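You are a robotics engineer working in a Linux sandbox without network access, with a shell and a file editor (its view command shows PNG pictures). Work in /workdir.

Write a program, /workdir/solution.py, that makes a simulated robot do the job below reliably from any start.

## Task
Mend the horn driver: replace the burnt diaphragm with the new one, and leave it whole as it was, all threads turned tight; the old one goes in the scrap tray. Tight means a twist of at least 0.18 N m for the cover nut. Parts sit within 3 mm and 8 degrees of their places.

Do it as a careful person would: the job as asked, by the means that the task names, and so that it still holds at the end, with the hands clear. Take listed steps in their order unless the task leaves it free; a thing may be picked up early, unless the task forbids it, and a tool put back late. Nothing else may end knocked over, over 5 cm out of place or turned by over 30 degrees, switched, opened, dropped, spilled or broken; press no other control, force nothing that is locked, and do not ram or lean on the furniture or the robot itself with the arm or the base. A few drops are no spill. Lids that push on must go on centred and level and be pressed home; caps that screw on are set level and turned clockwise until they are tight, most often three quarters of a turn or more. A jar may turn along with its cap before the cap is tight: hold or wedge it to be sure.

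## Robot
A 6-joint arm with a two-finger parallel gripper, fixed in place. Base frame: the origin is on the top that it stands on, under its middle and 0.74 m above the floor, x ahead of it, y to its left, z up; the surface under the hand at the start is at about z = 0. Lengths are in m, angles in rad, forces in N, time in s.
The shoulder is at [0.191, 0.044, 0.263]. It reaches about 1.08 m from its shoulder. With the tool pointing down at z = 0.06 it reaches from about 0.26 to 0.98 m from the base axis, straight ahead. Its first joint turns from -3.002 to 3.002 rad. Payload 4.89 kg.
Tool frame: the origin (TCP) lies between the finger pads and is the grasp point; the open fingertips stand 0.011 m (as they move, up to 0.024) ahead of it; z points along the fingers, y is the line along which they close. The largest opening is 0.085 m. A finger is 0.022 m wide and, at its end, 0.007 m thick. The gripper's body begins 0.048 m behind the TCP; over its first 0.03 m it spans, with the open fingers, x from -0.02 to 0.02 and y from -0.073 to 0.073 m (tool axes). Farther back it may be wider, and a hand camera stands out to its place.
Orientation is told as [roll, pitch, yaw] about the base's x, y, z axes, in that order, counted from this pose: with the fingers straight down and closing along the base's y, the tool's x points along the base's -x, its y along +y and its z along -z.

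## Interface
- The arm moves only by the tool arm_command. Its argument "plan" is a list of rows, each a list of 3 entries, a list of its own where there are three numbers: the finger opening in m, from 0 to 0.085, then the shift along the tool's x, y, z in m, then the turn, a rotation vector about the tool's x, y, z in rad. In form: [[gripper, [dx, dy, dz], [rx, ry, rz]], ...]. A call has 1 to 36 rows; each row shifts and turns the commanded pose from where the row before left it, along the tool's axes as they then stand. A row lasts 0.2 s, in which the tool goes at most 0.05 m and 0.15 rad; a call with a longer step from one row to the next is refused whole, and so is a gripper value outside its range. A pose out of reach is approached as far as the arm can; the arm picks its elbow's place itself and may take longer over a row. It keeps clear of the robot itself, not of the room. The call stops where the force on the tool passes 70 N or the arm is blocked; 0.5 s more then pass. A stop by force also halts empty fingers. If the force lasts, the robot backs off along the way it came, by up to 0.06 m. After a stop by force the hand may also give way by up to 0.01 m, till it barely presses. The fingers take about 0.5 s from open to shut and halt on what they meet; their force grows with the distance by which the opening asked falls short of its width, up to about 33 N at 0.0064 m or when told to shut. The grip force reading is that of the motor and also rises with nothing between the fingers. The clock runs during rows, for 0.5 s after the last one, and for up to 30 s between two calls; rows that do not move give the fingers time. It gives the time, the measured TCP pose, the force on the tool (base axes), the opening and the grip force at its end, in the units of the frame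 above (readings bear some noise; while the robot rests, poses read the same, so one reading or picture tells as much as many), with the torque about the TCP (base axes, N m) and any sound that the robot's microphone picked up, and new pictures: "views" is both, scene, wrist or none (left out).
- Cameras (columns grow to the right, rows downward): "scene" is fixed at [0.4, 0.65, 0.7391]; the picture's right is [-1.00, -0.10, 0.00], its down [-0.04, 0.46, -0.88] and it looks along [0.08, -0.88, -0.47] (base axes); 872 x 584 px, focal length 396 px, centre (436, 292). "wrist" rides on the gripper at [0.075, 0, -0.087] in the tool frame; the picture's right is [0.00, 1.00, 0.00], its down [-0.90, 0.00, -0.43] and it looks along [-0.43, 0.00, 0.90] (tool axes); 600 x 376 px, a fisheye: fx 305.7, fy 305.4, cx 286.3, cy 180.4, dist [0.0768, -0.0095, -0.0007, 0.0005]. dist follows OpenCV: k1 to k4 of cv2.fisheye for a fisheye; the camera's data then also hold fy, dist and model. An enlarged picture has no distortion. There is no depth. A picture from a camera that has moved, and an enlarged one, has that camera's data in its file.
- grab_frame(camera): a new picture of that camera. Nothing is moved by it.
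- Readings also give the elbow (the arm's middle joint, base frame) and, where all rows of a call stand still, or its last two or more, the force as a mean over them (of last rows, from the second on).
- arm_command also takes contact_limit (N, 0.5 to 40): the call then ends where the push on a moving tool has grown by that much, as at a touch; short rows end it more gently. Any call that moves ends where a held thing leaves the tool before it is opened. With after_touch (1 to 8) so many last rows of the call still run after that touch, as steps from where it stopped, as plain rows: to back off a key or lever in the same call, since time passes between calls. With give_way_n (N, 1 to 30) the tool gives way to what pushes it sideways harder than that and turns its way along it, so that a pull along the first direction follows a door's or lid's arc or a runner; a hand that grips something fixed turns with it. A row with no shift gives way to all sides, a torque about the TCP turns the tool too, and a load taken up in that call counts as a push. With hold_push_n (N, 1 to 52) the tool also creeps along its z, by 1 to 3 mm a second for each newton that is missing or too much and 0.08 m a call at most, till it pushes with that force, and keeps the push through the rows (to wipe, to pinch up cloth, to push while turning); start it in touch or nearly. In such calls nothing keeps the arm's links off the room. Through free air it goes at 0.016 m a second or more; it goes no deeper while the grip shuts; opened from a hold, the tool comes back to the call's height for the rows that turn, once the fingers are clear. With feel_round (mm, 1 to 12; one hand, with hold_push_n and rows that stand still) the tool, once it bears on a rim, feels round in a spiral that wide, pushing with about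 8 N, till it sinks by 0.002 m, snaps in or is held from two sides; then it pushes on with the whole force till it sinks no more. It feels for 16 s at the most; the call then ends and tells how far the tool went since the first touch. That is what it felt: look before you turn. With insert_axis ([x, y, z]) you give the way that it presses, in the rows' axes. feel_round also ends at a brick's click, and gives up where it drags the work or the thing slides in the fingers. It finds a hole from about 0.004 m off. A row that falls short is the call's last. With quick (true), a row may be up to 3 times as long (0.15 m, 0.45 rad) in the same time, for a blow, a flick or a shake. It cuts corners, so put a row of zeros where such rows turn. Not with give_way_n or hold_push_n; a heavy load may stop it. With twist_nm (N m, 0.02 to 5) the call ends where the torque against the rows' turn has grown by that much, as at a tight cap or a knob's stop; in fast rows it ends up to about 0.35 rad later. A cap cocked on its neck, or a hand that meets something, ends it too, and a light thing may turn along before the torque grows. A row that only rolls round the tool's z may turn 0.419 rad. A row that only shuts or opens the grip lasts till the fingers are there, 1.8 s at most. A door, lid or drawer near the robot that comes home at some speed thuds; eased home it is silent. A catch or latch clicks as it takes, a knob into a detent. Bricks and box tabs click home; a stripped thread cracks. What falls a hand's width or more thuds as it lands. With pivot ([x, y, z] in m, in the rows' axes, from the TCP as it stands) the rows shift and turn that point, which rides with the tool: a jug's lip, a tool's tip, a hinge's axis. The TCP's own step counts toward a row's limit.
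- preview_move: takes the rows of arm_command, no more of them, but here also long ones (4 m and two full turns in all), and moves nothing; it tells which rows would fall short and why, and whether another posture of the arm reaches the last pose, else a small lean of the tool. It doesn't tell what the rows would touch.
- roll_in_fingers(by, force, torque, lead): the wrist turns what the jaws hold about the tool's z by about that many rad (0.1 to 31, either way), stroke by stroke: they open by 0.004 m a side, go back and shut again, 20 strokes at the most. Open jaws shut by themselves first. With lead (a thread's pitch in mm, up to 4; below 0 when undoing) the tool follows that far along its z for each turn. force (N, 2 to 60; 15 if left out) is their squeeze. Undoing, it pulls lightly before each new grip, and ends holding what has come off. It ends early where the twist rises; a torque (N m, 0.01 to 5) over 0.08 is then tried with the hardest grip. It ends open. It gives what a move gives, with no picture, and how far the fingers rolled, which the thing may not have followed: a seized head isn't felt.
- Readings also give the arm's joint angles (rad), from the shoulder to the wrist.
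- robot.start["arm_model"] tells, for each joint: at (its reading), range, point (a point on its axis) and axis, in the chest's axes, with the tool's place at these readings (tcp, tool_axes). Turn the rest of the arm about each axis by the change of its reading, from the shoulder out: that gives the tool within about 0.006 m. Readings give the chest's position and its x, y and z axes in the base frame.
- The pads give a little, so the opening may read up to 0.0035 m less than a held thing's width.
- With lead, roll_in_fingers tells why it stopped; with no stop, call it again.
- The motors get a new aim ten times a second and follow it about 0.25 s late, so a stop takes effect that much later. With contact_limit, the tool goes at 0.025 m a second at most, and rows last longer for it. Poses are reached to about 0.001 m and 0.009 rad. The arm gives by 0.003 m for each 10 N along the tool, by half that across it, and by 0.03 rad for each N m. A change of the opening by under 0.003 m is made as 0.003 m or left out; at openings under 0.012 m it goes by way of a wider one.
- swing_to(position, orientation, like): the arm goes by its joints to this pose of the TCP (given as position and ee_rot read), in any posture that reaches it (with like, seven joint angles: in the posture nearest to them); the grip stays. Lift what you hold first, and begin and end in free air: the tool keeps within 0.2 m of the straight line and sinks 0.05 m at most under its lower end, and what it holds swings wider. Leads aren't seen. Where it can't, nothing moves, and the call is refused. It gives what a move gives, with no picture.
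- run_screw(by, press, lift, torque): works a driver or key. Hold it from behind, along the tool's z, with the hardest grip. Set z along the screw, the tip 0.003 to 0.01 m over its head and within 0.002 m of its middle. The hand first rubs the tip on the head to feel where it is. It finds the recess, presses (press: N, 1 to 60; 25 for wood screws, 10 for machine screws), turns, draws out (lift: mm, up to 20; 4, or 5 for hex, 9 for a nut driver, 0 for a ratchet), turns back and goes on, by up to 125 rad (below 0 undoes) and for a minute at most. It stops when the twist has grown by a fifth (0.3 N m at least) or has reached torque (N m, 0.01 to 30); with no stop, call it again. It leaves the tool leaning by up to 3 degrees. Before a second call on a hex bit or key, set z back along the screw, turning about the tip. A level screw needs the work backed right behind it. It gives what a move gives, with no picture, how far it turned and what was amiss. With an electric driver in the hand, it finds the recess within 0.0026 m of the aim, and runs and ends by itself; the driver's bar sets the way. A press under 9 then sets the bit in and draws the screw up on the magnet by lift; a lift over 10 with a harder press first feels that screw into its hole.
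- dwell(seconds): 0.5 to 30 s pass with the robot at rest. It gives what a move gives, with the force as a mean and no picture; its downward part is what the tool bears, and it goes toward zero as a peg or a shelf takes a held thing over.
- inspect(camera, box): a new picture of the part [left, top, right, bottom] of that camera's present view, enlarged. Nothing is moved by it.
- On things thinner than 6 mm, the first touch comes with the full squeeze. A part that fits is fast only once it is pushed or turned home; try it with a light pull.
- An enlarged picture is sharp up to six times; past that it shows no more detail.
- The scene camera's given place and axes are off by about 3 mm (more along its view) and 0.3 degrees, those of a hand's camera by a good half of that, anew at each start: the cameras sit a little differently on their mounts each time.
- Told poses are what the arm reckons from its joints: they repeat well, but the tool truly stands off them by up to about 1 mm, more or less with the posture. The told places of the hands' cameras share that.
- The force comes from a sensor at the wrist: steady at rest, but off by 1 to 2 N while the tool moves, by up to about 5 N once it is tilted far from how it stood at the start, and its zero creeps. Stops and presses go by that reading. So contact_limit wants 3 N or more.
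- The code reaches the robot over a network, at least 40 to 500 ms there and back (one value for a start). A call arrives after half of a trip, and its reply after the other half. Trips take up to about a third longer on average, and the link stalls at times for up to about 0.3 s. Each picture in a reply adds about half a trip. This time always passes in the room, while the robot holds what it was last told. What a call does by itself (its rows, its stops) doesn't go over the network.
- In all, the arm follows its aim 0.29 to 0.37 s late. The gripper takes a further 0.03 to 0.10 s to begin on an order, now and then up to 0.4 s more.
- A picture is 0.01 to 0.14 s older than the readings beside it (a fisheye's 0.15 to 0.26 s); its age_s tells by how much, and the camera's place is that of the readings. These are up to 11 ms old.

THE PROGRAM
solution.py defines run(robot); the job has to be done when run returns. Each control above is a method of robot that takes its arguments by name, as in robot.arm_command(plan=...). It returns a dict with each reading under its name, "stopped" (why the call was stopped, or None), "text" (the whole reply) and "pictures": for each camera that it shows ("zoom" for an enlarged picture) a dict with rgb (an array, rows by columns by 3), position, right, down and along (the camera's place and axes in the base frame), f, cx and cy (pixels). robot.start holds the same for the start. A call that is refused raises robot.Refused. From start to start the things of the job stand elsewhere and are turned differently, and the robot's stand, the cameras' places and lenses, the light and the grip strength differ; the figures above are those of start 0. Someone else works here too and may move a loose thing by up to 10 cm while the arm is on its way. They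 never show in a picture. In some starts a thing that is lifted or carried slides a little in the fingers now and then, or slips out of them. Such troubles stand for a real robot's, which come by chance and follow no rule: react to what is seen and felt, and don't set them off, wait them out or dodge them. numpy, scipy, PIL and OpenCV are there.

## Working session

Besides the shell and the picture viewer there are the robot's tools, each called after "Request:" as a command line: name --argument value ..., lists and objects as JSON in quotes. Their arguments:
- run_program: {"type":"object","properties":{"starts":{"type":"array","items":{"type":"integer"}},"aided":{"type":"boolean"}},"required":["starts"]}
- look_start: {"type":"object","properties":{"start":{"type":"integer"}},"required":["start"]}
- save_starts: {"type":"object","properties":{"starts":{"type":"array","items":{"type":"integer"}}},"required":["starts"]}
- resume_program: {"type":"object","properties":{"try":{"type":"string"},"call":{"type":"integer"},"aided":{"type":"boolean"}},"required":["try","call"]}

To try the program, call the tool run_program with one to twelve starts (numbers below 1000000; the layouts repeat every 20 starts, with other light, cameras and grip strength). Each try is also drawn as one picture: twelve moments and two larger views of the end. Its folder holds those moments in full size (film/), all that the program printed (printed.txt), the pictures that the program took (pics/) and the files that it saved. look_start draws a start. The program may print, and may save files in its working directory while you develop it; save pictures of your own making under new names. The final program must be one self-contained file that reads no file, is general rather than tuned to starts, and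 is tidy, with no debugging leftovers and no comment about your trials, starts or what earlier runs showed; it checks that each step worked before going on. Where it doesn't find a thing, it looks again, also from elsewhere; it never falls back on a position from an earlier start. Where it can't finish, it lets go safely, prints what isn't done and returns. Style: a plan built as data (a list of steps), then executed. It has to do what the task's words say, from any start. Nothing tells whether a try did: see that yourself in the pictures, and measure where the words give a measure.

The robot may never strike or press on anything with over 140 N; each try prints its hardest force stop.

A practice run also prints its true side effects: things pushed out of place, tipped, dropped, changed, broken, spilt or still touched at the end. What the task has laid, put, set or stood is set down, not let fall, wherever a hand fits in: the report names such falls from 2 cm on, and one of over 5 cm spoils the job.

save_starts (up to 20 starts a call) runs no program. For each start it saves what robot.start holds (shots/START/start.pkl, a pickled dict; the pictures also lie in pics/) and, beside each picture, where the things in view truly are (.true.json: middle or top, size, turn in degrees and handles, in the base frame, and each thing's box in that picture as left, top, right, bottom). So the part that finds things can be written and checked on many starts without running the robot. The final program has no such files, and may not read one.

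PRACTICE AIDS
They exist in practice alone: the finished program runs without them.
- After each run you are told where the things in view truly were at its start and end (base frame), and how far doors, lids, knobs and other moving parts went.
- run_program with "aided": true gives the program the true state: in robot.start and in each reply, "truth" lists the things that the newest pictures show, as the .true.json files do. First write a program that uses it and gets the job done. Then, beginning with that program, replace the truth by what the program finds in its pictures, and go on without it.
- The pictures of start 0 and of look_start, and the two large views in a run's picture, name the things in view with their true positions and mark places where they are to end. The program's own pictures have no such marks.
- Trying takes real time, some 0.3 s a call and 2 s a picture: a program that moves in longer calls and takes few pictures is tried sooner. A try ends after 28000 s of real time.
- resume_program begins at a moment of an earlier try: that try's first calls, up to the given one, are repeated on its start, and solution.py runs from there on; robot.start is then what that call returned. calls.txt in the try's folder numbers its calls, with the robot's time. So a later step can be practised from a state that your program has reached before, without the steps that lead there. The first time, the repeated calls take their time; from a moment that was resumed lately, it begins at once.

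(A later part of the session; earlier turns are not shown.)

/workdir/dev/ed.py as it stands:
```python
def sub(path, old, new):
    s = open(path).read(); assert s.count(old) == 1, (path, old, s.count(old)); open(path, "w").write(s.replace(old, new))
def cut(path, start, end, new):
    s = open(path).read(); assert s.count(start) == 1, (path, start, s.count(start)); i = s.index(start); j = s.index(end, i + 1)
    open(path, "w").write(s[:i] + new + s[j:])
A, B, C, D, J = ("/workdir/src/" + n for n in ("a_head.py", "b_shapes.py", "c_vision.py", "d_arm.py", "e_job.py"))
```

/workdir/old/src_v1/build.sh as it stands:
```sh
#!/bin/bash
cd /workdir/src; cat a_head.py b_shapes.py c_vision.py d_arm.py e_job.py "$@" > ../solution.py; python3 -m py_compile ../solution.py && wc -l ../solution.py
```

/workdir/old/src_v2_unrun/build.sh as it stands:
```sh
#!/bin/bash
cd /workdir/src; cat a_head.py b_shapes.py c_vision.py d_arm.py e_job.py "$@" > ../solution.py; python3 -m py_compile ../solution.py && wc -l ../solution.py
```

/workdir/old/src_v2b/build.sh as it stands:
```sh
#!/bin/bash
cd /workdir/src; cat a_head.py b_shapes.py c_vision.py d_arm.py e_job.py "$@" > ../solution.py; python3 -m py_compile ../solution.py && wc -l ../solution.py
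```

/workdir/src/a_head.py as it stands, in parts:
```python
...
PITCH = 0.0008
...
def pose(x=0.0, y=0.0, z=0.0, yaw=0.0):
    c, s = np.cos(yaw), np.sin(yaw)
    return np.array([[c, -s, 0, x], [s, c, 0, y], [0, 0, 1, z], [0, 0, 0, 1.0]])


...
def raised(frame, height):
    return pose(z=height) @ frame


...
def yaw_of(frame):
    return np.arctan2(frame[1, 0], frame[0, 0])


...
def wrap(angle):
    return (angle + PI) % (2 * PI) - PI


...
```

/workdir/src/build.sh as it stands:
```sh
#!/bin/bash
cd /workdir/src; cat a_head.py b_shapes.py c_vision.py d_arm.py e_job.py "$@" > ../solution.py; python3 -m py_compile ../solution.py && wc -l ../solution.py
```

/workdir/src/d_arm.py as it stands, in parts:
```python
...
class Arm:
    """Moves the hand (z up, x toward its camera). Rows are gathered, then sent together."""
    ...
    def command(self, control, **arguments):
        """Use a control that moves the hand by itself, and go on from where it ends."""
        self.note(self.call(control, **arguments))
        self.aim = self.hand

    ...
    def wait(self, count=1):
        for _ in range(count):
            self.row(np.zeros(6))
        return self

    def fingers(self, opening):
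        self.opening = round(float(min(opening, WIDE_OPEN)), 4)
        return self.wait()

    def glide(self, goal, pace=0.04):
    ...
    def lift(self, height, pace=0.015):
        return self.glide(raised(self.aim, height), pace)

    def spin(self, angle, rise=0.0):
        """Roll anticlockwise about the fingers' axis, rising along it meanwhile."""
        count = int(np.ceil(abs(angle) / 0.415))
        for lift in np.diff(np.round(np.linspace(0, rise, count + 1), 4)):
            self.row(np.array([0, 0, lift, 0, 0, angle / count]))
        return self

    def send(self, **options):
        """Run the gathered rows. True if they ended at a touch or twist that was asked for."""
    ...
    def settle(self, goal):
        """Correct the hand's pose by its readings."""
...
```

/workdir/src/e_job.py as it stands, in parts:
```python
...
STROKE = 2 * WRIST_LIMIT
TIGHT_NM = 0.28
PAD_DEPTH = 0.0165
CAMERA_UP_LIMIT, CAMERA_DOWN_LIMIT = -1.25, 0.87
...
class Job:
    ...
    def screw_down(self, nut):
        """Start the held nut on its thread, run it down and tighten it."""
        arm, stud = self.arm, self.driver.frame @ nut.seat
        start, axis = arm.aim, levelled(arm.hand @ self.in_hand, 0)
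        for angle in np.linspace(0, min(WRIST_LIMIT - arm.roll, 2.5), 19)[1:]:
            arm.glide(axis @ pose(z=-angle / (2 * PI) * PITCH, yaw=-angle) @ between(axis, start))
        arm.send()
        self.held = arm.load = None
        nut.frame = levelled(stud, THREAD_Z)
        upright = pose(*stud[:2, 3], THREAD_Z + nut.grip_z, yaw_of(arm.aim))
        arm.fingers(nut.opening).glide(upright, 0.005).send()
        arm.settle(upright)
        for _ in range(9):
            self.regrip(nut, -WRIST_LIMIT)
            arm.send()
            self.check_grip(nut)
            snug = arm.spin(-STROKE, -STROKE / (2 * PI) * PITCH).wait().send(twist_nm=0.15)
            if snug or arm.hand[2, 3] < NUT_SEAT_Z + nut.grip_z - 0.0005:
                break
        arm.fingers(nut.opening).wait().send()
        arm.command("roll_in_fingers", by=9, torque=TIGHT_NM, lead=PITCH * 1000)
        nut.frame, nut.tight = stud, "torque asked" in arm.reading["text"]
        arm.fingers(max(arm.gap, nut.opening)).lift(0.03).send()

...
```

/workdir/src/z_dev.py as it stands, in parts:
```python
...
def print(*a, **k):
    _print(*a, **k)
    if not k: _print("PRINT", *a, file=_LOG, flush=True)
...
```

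View /workdir/runs/024_start103/film.png

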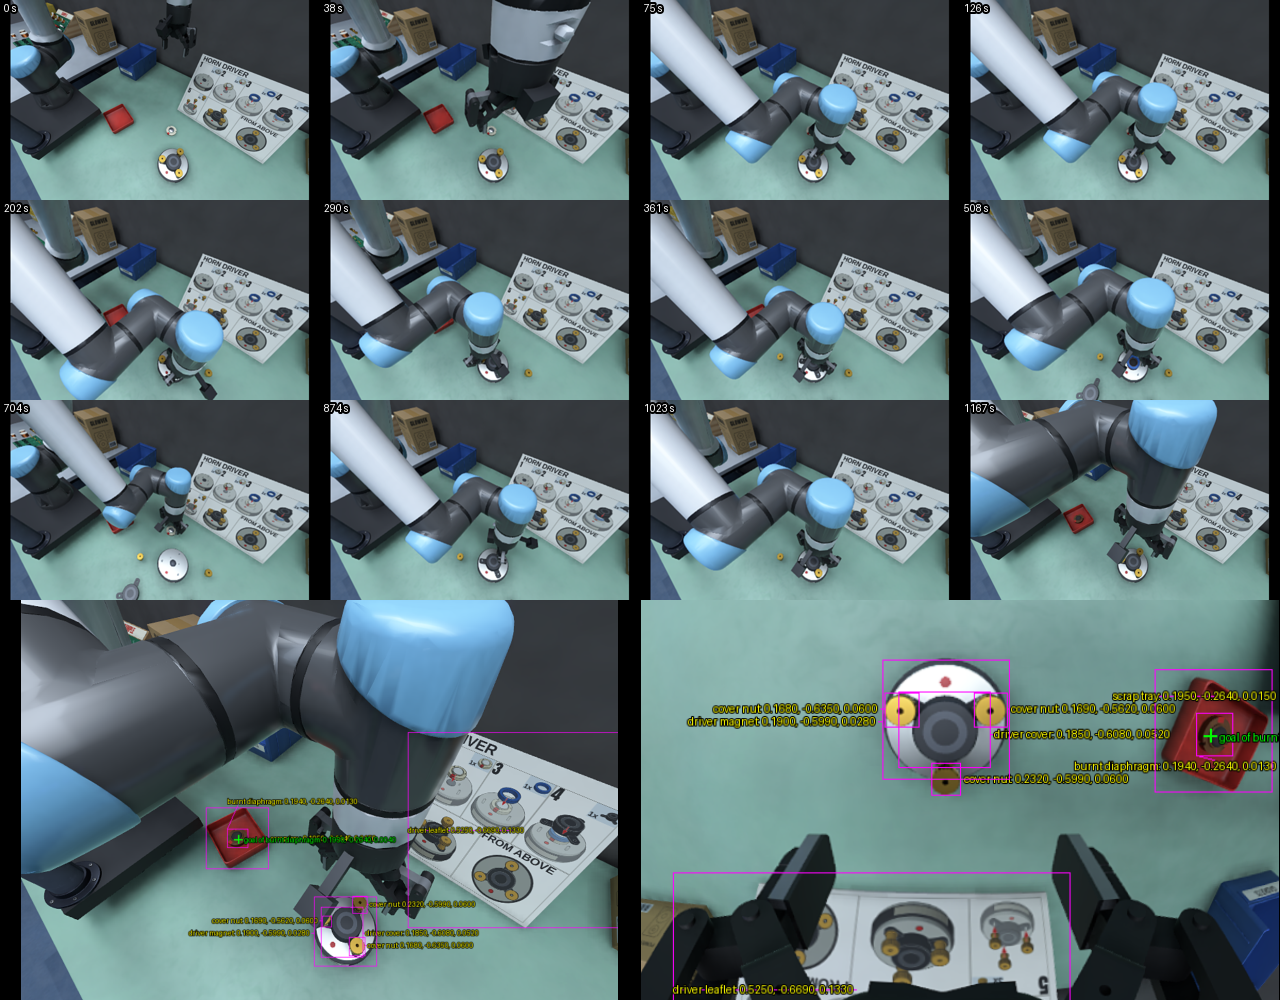

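```bash
cd /workdir; grep -il "crack\|sound\|heard" runs/02*/log.txt | wc -l; grep -ih "crack\|sound\|heard" runs/02*/log.txt | sed 's/.*q6 [^ ]*//' | sed 's/[0-9.-]\+/#/g' | sort | uniq -c | sort -rn | head -5; grep -h "twist_nm" runs/02[1-4]*/log.txt | grep "torque grew" | sed 's/.*Tz \([^ ]*\).*/\1/' | sort -n | awk '{a[NR]=$1} END{print NR,a[1],a[2],a[int(NR/2)],a[NR]}'; tail -2 runs/024_start109/calls.txt
cat > src/h_torque.py <<'E'

def run(robot):
    arm = Arm(robot)
    def nuts():
        r = robot.grab_frame(camera="wrist")
        return [t for t in r["truth"] if t["name"] == "cover nut"]
    for nut in nuts():
        near = lambda: min(nuts(), key=lambda t: np.hypot(*np.subtract(t["centre"][:2], nut["centre"][:2])))["yaw"]
        goal = pose(*nut["centre"][:2], 0.0905, yaw_of(arm.hand))
        arm.fingers(0.036).glide(raised(goal, 0.04)).glide(goal, 0.01).wait(2).send()
        arm.settle(goal)
        first = near()
        arm.fingers(0).wait(3).send()
        zero, trace = arm.reading["ft_torque"][2], []
        for _ in range(14):
            arm.spin(-0.004).wait(2).send()
            trace.append(round(arm.reading["ft_torque"][2] - zero, 2))
            if abs(trace[-1]) > 0.2: break
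        arm.fingers(0.036).wait(2).send()
        print("tighten", trace, "nut yaw", first, "->", near())
        arm.fingers(0).wait(3).send()
        zero, trace = arm.reading["ft_torque"][2], []
        for _ in range(22):
            arm.spin(0.005).wait(2).send()
            trace.append(round(arm.reading["ft_torque"][2] - zero, 2))
        arm.fingers(0.036).wait(2).send()
        print("undo", trace, "->", near())
        arm.lift(0.04).send()
E
src/build.sh h_torque.py
```

```text
0
102 -0.39 -0.39 -0.16 -0.01
430 988.8 s inspect
431 991.1 s arm_command
1466 ../solution.py
```

Request:
resume_program --try "024_start109" --call 431 --aided true

```text
start 109: the program ran to its end; ended at 1141 s after 114 calls; force stops 0; side effects: none; picture: runs/025_start109/film.png
truly, at the start (base frame, m): new diaphragm middle [0.007, -0.593, 0.009], turned 4.0 degrees; driver cover middle [0.2, -0.55, 0.052], turned -90.0 degrees; cover nut middle [0.232, -0.55, 0.06], turned -90.0 degrees; cover nut middle [0.169, -0.514, 0.06], turned -90.0 degrees; cover nut middle [0.169, -0.586, 0.06], turned -90.0 degrees; scrap top [0.291, -0.263, 0.004], turned -115.0 degrees
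truly, at the end (base frame, m): driver cover middle [0.2, -0.55, 0.052], turned -90.0 degrees; cover nut middle [0.232, -0.55, 0.06], turned 23.0 degrees; cover nut middle [0.169, -0.513, 0.06], turned 26.0 degrees; cover nut middle [0.169, -0.586, 0.06], turned 29.0 degrees; burnt diaphragm middle [0.291, -0.264, 0.013], turned -90.0 degrees; scrap top [0.291, -0.263, 0.004], turned -115.0 degrees; driver magnet middle [0.19, -0.55, 0.028], turned -90.0 degrees; scrap tray middle [0.291, -0.263, 0.015], turned -115.0 degrees; driver leaflet middle [0.518, -0.411, 0.133], turned -99.0 degrees
tighten [0.22] nut yaw 22.0 -> 22.0
undo [-0.02, -0.16, -0.09, -0.13, -0.15, -0.08, -0.13, -0.17, -0.08, -0.13, -0.12, -0.06, -0.13, -0.1, -0.04, -0.07, -0.07, -0.03, -0.08, -0.04, -0.11, -0.06] -> 23.0
tighten [0.05, 0.17, 0.14, 0.18, 0.16, 0.13, 0.12, 0.16, 0.25] nut yaw 26.0 -> 24.0
undo [-0.09, -0.08, -0.08, -0.03, -0.02, -0.08, 0.04, -0.07, -0.01, -0.08, -0.05, -0.12, -0.11, -0.14, -0.08, -0.14, -0.16, -0.16, -0.07, -0.18, -0.16, -0.17] -> 26.0
tighten [0.06, 0.04, 0.12, 0.2, 0.19, 0.11, 0.12, 0.1, 0.22] nut yaw 28.0 -> 26.0
undo [0.04, 0.08, -0.08, -0.03, -0.08, -0.08, -0.1, -0.11, -0.12, -0.12, -0.12, -0.06, -0.11, -0.15, -0.14, -0.09, -0.15, -0.16, -0.18, -0.17, -0.15, -0.15] -> 29.0
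```

```bash
cd /workdir; cat > src/h_torque.py <<'E'

def run(robot):
    arm = Arm(robot)
    def things():
        return robot.grab_frame(camera="wrist")["truth"]
    def nuts():
        return [t for t in things() if t["name"] == "cover nut"]
    first = nuts(); print(first[0])
    for k, nut in enumerate(first):
        def near():
            T = things()
            n = min([t for t in T if t["name"] == "cover nut"], key=lambda t: np.hypot(*np.subtract(t["centre"][:2], nut["centre"][:2])))
            return n["yaw"], [t["yaw"] for t in T if t["name"] == "driver cover"]
        goal = pose(*nut["centre"][:2], 0.0905, yaw_of(arm.hand))
        arm.fingers(0.036).glide(raised(goal, 0.04)).glide(goal, 0.01).wait(2).send()
        arm.settle(goal)
        print("NUT", k, near())
        if k < 2:
            arm.fingers(0).wait(3).send()
            zero, y0 = arm.reading["ft_torque"][2], yaw_of(arm.hand)
            for i in range(22):
                try: arm.spin((-1, 1)[k] * (0.02 if i < 12 else 0.06)).send()
                except Trouble as t: print(t)
                print("%.1f %.2f %s %s;" % (np.degrees(wrap(yaw_of(arm.hand) - y0)), arm.reading["ft_torque"][2] - zero, near(), arm.reading.get("sound") or ""), end=" ")
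            print()
        else:
            for torque in (0.2, 0.28, 0.35, 0.45, 0.6):
                arm.command("roll_in_fingers", by=1.5, torque=torque, lead=0.8)
                print(torque, near(), " | ".join(arm.reading["text"].split("\n")[-4:])[-170:])
        arm.fingers(0.036).wait(2).send()
        print("after", near())
        arm.lift(0.04).send()
E
src/build.sh h_torque.py
```

```text
1470 ../solution.py
```

Request:
resume_program --try "024_start109" --call 431 --aided true

```text
start 109: the program ran to its end; ended at 1123 s after 117 calls; force stops 0; side effects: none; picture: runs/026_start109/film.png
truly, at the start (base frame, m): new diaphragm middle [0.007, -0.593, 0.009], turned 4.0 degrees; driver cover middle [0.2, -0.55, 0.052], turned -90.0 degrees; cover nut middle [0.232, -0.55, 0.06], turned -90.0 degrees; cover nut middle [0.169, -0.514, 0.06], turned -90.0 degrees; cover nut middle [0.169, -0.586, 0.06], turned -90.0 degrees; scrap top [0.291, -0.263, 0.004], turned -115.0 degrees
truly, at the end (base frame, m): driver cover middle [0.2, -0.55, 0.052], turned -91.0 degrees; cover nut middle [0.232, -0.55, 0.06], turned 14.0 degrees; cover nut middle [0.169, -0.513, 0.061], turned 71.0 degrees; cover nut middle [0.168, -0.586, 0.06], turned 25.0 degrees; burnt diaphragm middle [0.291, -0.264, 0.013], turned -90.0 degrees; scrap top [0.291, -0.263, 0.004], turned -115.0 degrees; driver magnet middle [0.19, -0.55, 0.028], turned -91.0 degrees; scrap tray middle [0.291, -0.263, 0.015], turned -115.0 degrees; driver leaflet middle [0.518, -0.411, 0.133], turned -99.0 degrees
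{'name': 'cover nut', 'centre': [0.232, -0.55, 0.06], 'size': [0.026, 0.026, 0.031], 'yaw': 22.0, 'tilt': 0, 'foot_top_z': [0.045, 0.076]}
NUT 0 (22.0, [-91.0])
-0.6 0.42 (22.0, [-91.0]) ; -1.8 0.37 (20.0, [-91.0]) ; -2.9 0.42 (20.0, [-91.0]) ; -4.0 0.39 (20.0, [-91.0]) ; -5.2 0.39 (19.0, [-91.0]) ; -6.5 0.39 (19.0, [-91.0]) ; -7.6 0.32 (19.0, [-91.0]) ; -8.8 0.30 (18.0, [-91.0]) ; -9.9 0.36 (18.0, [-91.0]) ; -11.1 0.33 (18.0, [-91.0]) ; -12.3 0.30 (18.0, [-91.0]) ; -13.6 0.31 (17.0, [-91.0]) ; -17.1 0.26 (17.0, [-91.0]) ; -20.7 0.20 (17.0, [-91.0]) ; -24.0 0.09 (17.0, [-91.0]) ; -27.3 0.30 (17.0, [-91.0]) ; -30.3 0.49 (17.0, [-91.0]) ; -33.8 0.52 (15.0, [-91.0]) ; -37.2 0.45 (15.0, [-91.0]) ; -41.0 0.38 (14.0, [-91.0]) ; -44.4 0.33 (14.0, [-91.0]) ; -47.9 0.30 (14.0, [-91.0]) ; 
after (14.0, [-91.0])
NUT 1 (26.0, [-91.0])
1.0 -0.26 (26.0, [-91.0]) ; 2.1 -0.31 (26.0, [-91.0]) ; 3.1 -0.32 (27.0, [-91.0]) ; 4.2 -0.29 (28.0, [-91.0]) ; 5.3 -0.29 (29.0, [-91.0]) ; 6.4 -0.24 (30.0, [-91.0]) ; 7.6 -0.23 (31.0, [-91.0]) ; 8.8 -0.27 (32.0, [-91.0]) ; 10.0 -0.22 (33.0, [-91.0]) ; 11.3 -0.17 (34.0, [-91.0]) ; 12.6 -0.19 (36.0, [-91.0]) ; 13.5 -0.18 (37.0, [-91.0]) ; 17.2 -0.12 (40.0, [-91.0]) ; 20.6 -0.09 (44.0, [-91.0]) ; 24.0 -0.05 (47.0, [-91.0]) ; 27.7 -0.02 (51.0, [-91.0]) ; 31.1 -0.01 (54.0, [-91.0]) ; 34.6 -0.02 (58.0, [-91.0]) ; 37.9 0.00 (61.0, [-91.0]) ; 41.4 0.01 (65.0, [-91.0]) ; 45.0 0.02 (68.0, [-91.0]) ; 48.4 0.01 (72.0, [-91.0]) ; 
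after (72.0, [-91.0])
NUT 2 (27.0, [-91.0])
0.2 (28.0, [-91.0]) chest axes: [[1.0, 0.0, 0.0], [0.0, 1.0, 0.0], [0.0, 0.0, 1.0]] | fingers rolled: 0.0 | strokes: 2 | stopped: the twist at the wrist rose to the torque asked for
0.28 (27.0, [-91.0]) chest axes: [[1.0, 0.0, 0.0], [0.0, 1.0, 0.0], [0.0, 0.0, 1.0]] | fingers rolled: 0.279 | strokes: 2 | stopped: the twist at the wrist rose to the torque asked for
0.35 (27.0, [-91.0]) chest axes: [[1.0, 0.0, 0.0], [0.0, 1.0, 0.0], [0.0, 0.0, 1.0]] | fingers rolled: 0.0 | strokes: 2 | stopped: the twist at the wrist rose to the torque asked for
0.45 (26.0, [-91.0]) chest position: [0.0001, -0.0001, 0.2631] | chest axes: [[1.0, 0.0, 0.0], [0.0, 1.0, 0.0], [0.0, 0.0, 1.0]] | fingers rolled: 1.501 | strokes: 2
0.6 (25.0, [-91.0]) chest position: [0.0001, -0.0001, 0.2631] | chest axes: [[1.0, 0.0, 0.0], [0.0, 1.0, 0.0], [0.0, 0.0, 1.0]] | fingers rolled: 1.501 | strokes: 3
after (25.0, [-91.0])
```

```bash
cd /workdir; python3 - <<'E'
import sys; sys.path.insert(0,"dev")
from ed import *
sub(J,'''TIGHT_NM = 0.28
''','''TIGHT_NM = (0.28, 0.22)  # the lesser twist is for a grip that slips before the greater
''')
sub(J,'''        arm.command("roll_in_fingers", by=9, torque=TIGHT_NM, lead=PITCH * 1000)
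        nut.frame, nut.tight = stud, "torque asked" in arm.reading["text"]
''','''        for torque in TIGHT_NM:
            arm.command("roll_in_fingers", by=9, torque=torque, lead=PITCH * 1000)
            nut.frame, nut.tight = stud, "torque asked" in arm.reading["text"]
            if nut.tight:
                break
''')
E
cat > src/h_leaf.py <<'E'

def run(robot):
    p = robot.inspect(camera="scene", box=BOX)["pictures"]["zoom"]
E
grep -A12 -i leaflet shots/3/pics/000_scene.true.json | tr -d ' \n' | cut -c1-400; echo; ls -S runs/00[2-5]*/pics/*zoom*.png pics/* 2>/dev/null | head -12
```

```text
runs/002_start4/pics/001_zoom.png
runs/002_start4/pics/003_zoom.png
runs/002_start4/pics/002_zoom.png
runs/002_start4/pics/005_zoom.png
runs/002_start4/pics/004_zoom.png
runs/002_start4/pics/006_zoom.png
runs/003_start4/pics/016_zoom.png
runs/003_start4/pics/022_zoom.png
runs/003_start4/pics/019_zoom.png
runs/002_start4/pics/007_zoom.png
runs/003_start4/pics/004_zoom.png
runs/004_start4/pics/032_zoom.png
```

```bash
cd /workdir && cat src/build.sh && src/build.sh && wc -l solution.py && awk 'length>100' solution.py | wc -l && python3 -c "import ast;ast.parse(open('solution.py').read())" && sed -n 1,330p solution.py
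```

```text
#!/bin/bash
cd /workdir/src; cat a_head.py b_shapes.py c_vision.py d_arm.py e_job.py "$@" > ../solution.py; python3 -m py_compile ../solution.py && wc -l ../solution.py
1441 ../solution.py
1441 solution.py
0
"""Mend the horn driver: take it apart, scrap the burnt diaphragm, fit the new one, close it up.

Things are found by fitting models of their edges and colours to pictures. Poses are 4x4
matrices in the base frame. A part's origin is the middle of its foot, and its x axis points
to its red mark; the hand's heading is the side on which its camera stands.
"""
from contextlib import suppress

import cv2
import numpy as np
from scipy.optimize import least_squares
from scipy.spatial.transform import Rotation

PI = np.pi
WORLD = np.eye(4)

PLATE_Z = 0.040
STUD_TOP_Z = 0.055
STUD_RADIUS = 0.042
STUD_ANGLES = (PI, PI / 3, -PI / 3)
NUT_SEAT_Z = 0.045
PITCH = 0.0008
TRAY_FLOOR_Z = 0.004


class Trouble(Exception):
    """A step did not go as it should; it may be tried again."""


class Slipped(Exception):
    """The held part has left the fingers."""


# ---------------------------------------------------------------- geometry

def pose(x=0.0, y=0.0, z=0.0, yaw=0.0):
    c, s = np.cos(yaw), np.sin(yaw)
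    return np.array([[c, -s, 0, x], [s, c, 0, y], [0, 0, 1, z], [0, 0, 0, 1.0]])


def nudge(steps):
    """Poses for rows of six numbers: a shift and a rotation vector."""
    steps = np.asarray(steps, float)
    out = np.zeros(steps.shape[:-1] + (4, 4))
    out[..., :3, :3] = Rotation.from_rotvec(steps[..., 3:]).as_matrix()
    out[..., :3, 3] = steps[..., :3]
    out[..., 3, 3] = 1
    return out


def steps_of(frame):
    return np.r_[frame[:3, 3], Rotation.from_matrix(frame[:3, :3]).as_rotvec()]


def between(first, second):
    return np.linalg.inv(first) @ second


def carry(frame, points):
    return points @ np.swapaxes(frame[..., :3, :3], -1, -2) + frame[..., None, :3, 3]


def raised(frame, height):
    return pose(z=height) @ frame


def levelled(frame, z):
    return pose(*frame[:2, 3], z, yaw_of(frame))


def pitched(angle):
    return nudge((0, 0, 0, 0, angle, 0))


def yaw_of(frame):
    return np.arctan2(frame[1, 0], frame[0, 0])


def tilt_of(frame):
    return np.arccos(np.clip(frame[2, 2], -1, 1))


def apart(first, second):
    return np.hypot(*(first[:2, 3] - second[:2, 3]))


def wrap(angle):
    return (angle + PI) % (2 * PI) - PI


def unit(angle):
    return np.stack([np.cos(angle), np.sin(angle)], -1)


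# ---------------------------------------------------------------- models of the things
# A model's points are rows of nine numbers: the place, the way the edge runs there, and the
# way the point faces (it is seen only by a camera on that side).

UP, OUT, IN, LOW = (0, 1), (1, 0), (-1, 0), (1, -0.25)


def circle(radius, z, count=48, at=(0, 0), facing=UP, skip=()):
    """Points round a circle, but for the arcs to skip; facing is (outward, upward)."""
    angle = np.arange(count) * 2 * PI / count
    for middle, half in skip:
        angle = angle[np.abs(wrap(angle - middle)) > half]
    out, rows = unit(angle), np.zeros((len(angle), 9))
    rows[:, :2], rows[:, 2], rows[:, 3:5] = at + radius * out, z, unit(angle + PI / 2)
    rows[:, 6:8], rows[:, 8] = facing[0] * out, facing[1]
    return rows


def line(start, end, z, count=8, facing=(0, 0, 1)):
    run, rows = np.subtract(end, start), np.zeros((count, 9))
    rows[:, :2] = start + np.linspace(0, 1, count)[:, None] * run
    rows[:, 2], rows[:, 3:5], rows[:, 6:] = z, run / np.hypot(*run), facing
    return rows


def placed(frame, *groups):
    rows = np.vstack(groups)
    turn = frame[:3, :3].T
    return np.hstack([carry(frame, rows[:, :3]), rows[:, 3:6] @ turn, rows[:, 6:] @ turn])


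def copies(angles, *groups):
    return np.vstack([placed(pose(yaw=angle), *groups) for angle in angles])


def halo(radius, height, skip=()):
    """Points that show just outside the outline of an upright cylinder."""
    return np.vstack([circle(radius, 0, 24, facing=OUT, skip=skip),
                      circle(radius, height, 24, facing=IN, skip=skip)])


def outline(start, end, height, count=8):
    """The outline of an upright wall that has its outside to the right of start-to-end."""
    out = np.array([end[1] - start[1], start[0] - end[0], 0])
    return np.vstack([line(start, end, 0, count, out), line(start, end, height, count, -out)])


class Shape:
    """What a thing looks like from above: its edges, the colours on it and the colour round it.

    turns is how often it looks the same in a full turn, 0 for a round thing. For a thing that
    has fallen over, rest is its own pose in this model. A faint shape shows so little that it
    counts only where it stands free on the table.
    """

    def __init__(self, radius, height, edges, body, around, turns=1, rest=WORLD, faint=False):
        self.radius, self.height, self.turns = radius, height, turns
        self.rest, self.faint = rest, faint
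        self.edges = np.vstack(edges)
        self.body = [(colour, np.vstack(groups)) for colour, *groups in body]
        self.around = around


def upside_down(height):
    return nudge((0, 0, height, PI, 0, 0))


def on_edge(colour, radius, height, *edges):
    """The shape of a round, flat part that stands on its rim."""
    rest, sides = nudge((-height / 2, 0, radius, 0, PI / 2, 0)), (radius + 0.006, -radius - 0.006)
    rims = [circle(radius, z, facing=OUT) for z in (0, height)]
    wall = [circle(0.8 * radius, share * height, 24, facing=OUT) for share in (0.3, 0.7)]
    beside = [line((0, y), (height / 2, y), radius, 4) for y in sides]
    beside += [line((x, -0.01), (x, 0.01), 1.5 * radius, 4) for x in sides]
    return Shape(radius, 2 * radius, [placed(rest, *rims, *edges)], [(colour, placed(rest, *wall))],
                 ("table", np.vstack(beside)), rest=rest, faint=True)


def diaphragm(colour):
    """A diaphragm's shapes: dome up, dome down, and on its rim."""
    notches = (2 * PI / 3, -2 * PI / 3)
    cuts = [(0, 0.26)] + [(angle, 0.13) for angle in notches]
    rim = np.vstack([
        circle(0.02395, 0.010, 90, skip=cuts), circle(0.02395, 0, 60, facing=LOW, skip=cuts),
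        copies(notches, line((0.020, -0.0012), (0.020, 0.0012), 0.010, 4),
               *[line((0.0207, y), (0.0233, y), 0.010, 4) for y in (0.002, -0.002)])])
    face = np.vstack([circle(radius, 0.010, 24, skip=cuts) for radius in (0.019, 0.022)])
    mark = [line((0.0175, y), (0.0232, y), 0.0101, 12) for y in (0.005, -0.005)]
    mark += [line((x, -0.004), (x, 0.004), 0.0101) for x in (0.0168, 0.0241)]
    red = [line((x, -0.003), (x, 0.003), 0.010, 3) for x in (0.019, 0.022)]
    on_dome = pose(z=0.008)
    return (Shape(0.024, 0.018, [rim, circle(0.01345, 0.0132, 36), *mark],
                  [(colour, face), ("red", *red)], ("not " + colour, halo(0.028, 0.010))),
            Shape(0.024, 0.018, [placed(on_dome, rim), circle(0.0125, 0.018, 48)],
                  [(colour, placed(on_dome, face)), (colour, placed(on_dome, *red))],
                  ("not " + colour, placed(on_dome, halo(0.028, 0.010))), rest=upside_down(0.018)),
            on_edge(colour, 0.024, 0.010))


def ears(z):
    return copies(STUD_ANGLES, *[line((0.034, y), (0.048, y), z, 4) for y in (0.006, -0.006)])


EARS = [(angle, 0.42) for angle in STUD_ANGLES]
DOT = circle(0.005, 0.0402, 32, at=(0.040, 0))
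PLATE_COLOURS = [("grey", circle(0.049, PLATE_Z, 36, skip=EARS)),
                 ("red", circle(0.0025, PLATE_Z, 6, at=(0.040, 0)))]
COVER_RINGS = np.vstack([circle(0.01195, 0.0243, 32), circle(0.019, 0.0243, 48)])
EAR_EDGES = copies(STUD_ANGLES, outline((0.046, 0.009), (0.034, 0.009), 0.005),
                   outline((0.034, -0.009), (0.046, -0.009), 0.005),
                   circle(0.00305, 0.005, 12, at=(STUD_RADIUS, 0)))
NUT_TOP = np.vstack([circle(0.00282, 0.031, 24), circle(0.012, 0.031, 40)])
ON_ITS_SIDE = nudge((0.0155, 0, 0.013, 0, -PI / 2, 0))

DRIVER = Shape(0.06, PLATE_Z, [circle(0.0554, PLATE_Z, 96), DOT], PLATE_COLOURS,
               ("table", halo(0.072, PLATE_Z)))
WHOLE_DRIVER = Shape(
    0.06, 0.076,
    [DOT, placed(pose(z=PLATE_Z), COVER_RINGS), circle(0.0554, PLATE_Z, 60, skip=EARS),
     copies(STUD_ANGLES, placed(pose(STUD_RADIUS, 0, NUT_SEAT_Z), NUT_TOP))],
    PLATE_COLOURS + [("grey", circle(0.008, 0.064, 6), circle(0.018, 0.064, 12)),
                     ("brass", copies(STUD_ANGLES, circle(0.007, 0.072, 8, at=(STUD_RADIUS, 0))))],
    ("table", halo(0.078, 0.05)))
TRAY = Shape(
    0.07, 0.03,
    [copies((0, PI), line((0.065, -0.045), (0.065, 0.045), 0.03, 20),
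            line((-0.055, 0.055), (0.055, 0.055), 0.03, 20))],
    [("red", copies((0, PI), *[line((-0.058, y), (0.058, y), 0.03) for y in (0.03, 0.048)]))],
    ("not red", copies((0, PI), outline((0.074, -0.05), (0.074, 0.05), 0.03),
                       outline((0.06, 0.064), (-0.06, 0.064), 0.03))), turns=2)
COVER = (
    Shape(0.053, 0.024, [COVER_RINGS, circle(0.0285, 0.0225, 40), EAR_EDGES],
          [("grey", circle(0.01, 0.024, 8), circle(0.024, 0.024, 20)), ("grey", ears(0.005))],
          ("not grey", halo(0.036, 0.024, EARS)), turns=3),
    Shape(0.053, 0.024,
          [circle(0.0258, 0.024, 60), circle(0.0285, 0.024, 60, skip=EARS),
           placed(pose(z=0.019), EAR_EDGES)],
          [("grey", circle(0.01, 0.024, 8), circle(0.024, 0.024, 20)), ("grey", ears(0.024))],
          ("not grey", halo(0.036, 0.024, EARS)), turns=3, rest=upside_down(0.024)),
    on_edge("grey", 0.0285, 0.0225, copies(STUD_ANGLES, *[
        line((0.031, y), (0.046, y), z, 6, (0, y, 0))
        for y in (0.009, -0.009) for z in (0, 0.005)])))
RING = (
    Shape(0.024, 0.010,
          [circle(0.02395, 0.010, 72), circle(0.01645, 0.010, 60),
           circle(0.02395, 0, 48, facing=LOW)],
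          [("blue", circle(0.018, 0.010, 20), circle(0.022, 0.010, 20))],
          ("not blue", np.vstack([halo(0.027, 0.010), circle(0.006, 0.005, 12)])), turns=0),
    on_edge("blue", 0.024, 0.010))
NUT = (
    Shape(0.013, 0.031, [NUT_TOP, circle(0.0089, 0, 32, facing=LOW)],
          [("brass", circle(0.006, 0.031, 10), circle(0.010, 0.031, 16))],
          ("not brass", halo(0.017, 0.031)), turns=0),
    Shape(0.019, 0.026,
          [*[line((-0.014, y), (-0.005, y), 0.013) for y in (0.0127, -0.0127)],
           *[line((-0.001, y), (0.011, y), 0.013, 12) for y in (0.0072, -0.0072)],
           placed(ON_ITS_SIDE, *[circle(radius, z, 24, facing=OUT) for radius, z in (
               (0.0089, 0), (0.0125, 0.019), (0.0125, 0.031))])],
          [("brass", *[line((-0.013, y), (0.013, y), 0.017) for y in (0.004, -0.004)]),
           ("brass", line((-0.009, -0.01), (-0.009, 0.01), 0.017))],
          ("not brass", np.vstack([line((0.002, y), (0.01, y), 0.013, 4) for y in (0.012, -0.012)]
                                  + [circle(0.024, 0.013, 16)])), rest=ON_ITS_SIDE),
    Shape(0.013, 0.031,
          [circle(0.00282, 0.031, 24), circle(0.0089, 0.031, 40),
           circle(0.0125, 0, 40, facing=LOW)],
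          [("brass", circle(0.006, 0.031, 10), circle(0.010, 0.012, 16))],
          ("not brass", halo(0.017, 0.031)), turns=0, rest=upside_down(0.031)))
NEW_DIAPHRAGM, BURNT_DIAPHRAGM = diaphragm("grey"), diaphragm("brown")

# ---------------------------------------------------------------- pictures

HUES = {"red": (-22, 20, 0.4), "brown": (-56, -11, 0.13), "brass": (-105, -55, 0.25),
        "blue": (105, 165, 0.35), "green": (-200, -125, 0.09)}
TABLE_CHROMA = (-0.21, -0.09)
FLAT = np.array([1, 1, 0, 0, 0, 1.0])
SHIFT = np.array([1, 1, 0, 0, 0, 0.0])
HEIGHT = np.array([0, 0, 1, 0, 0, 0.0])
FREE = np.ones(6)


class Camera:
    """What is learnt about a camera: how it truly sits, and its colour cast."""

    def __init__(self):
        self.mount, self.cast = np.zeros(6), np.zeros(2)


class View:
    """One picture, with the means to compare it with models."""

    def __init__(self, picture, camera):
        self.data, self.camera, self.cache = picture, camera, {}
        self.rgb = cv2.GaussianBlur(np.asarray(picture["rgb"], np.float32), (0, 0), 0.9)
        self.told = np.eye(4)
        axes = np.transpose([picture["right"], picture["down"], picture["along"]])
        self.told[:3, :3] = Rotation.from_matrix(axes).as_matrix()
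        self.told[:3, 3] = picture["position"]
        level = np.log(self.rgb + 5)
        self.chroma = level[..., ::2] - level[..., 1:2] - np.float32(camera.cast)

    def balanced(self):
        """Learn the camera's colour cast from the green table, and take it out of the picture."""
        green = self.chroma[(self.colour("green") > 0) & (self.rgb[..., 1] > 60)]
        if len(green) > 2000:
            self.camera.cast += np.median(green, axis=0) - TABLE_CHROMA
        return View(self.data, self.camera)

    @property
    def place(self):
        return self.told @ nudge(self.camera.mount)

    def project(self, points, place=None):
        """Where points show, as array indices (column, row)."""
        place, data = self.place if place is None else place, self.data
        local = (points - place[:3, 3]) @ place[:3, :3]
        if data.get("model") == "fisheye":
            off = np.hypot(local[..., 0], local[..., 1]) + 1e-12
            angle = np.arctan2(off, local[..., 2])
            scale = angle * np.polyval([*data["dist"][::-1], 1], angle ** 2) / off
        else:
            scale = 1 / np.maximum(local[..., 2], 1e-3)
        focal = (data["f"], data.get("fy", data["f"]))
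        return local[..., :2] * scale[..., None] * focal + (data["cx"] - 0.5, data["cy"] - 0.5)

    def pixel(self, point):
        """The size of one pixel at this point, in m."""
        return np.linalg.norm(point - self.told[:3, 3]) / self.data["f"]

    def inside(self, pixels):
        return ((pixels > 1) & (pixels < np.subtract(self.rgb.shape[1::-1], 2))).all(-1)

    @staticmethod
    def sample(image, pixels):
        pixels = np.clip(pixels, -9, 9999).astype(np.float32)
        return cv2.remap(image, pixels[..., 0], pixels[..., 1], cv2.INTER_LINEAR)
```

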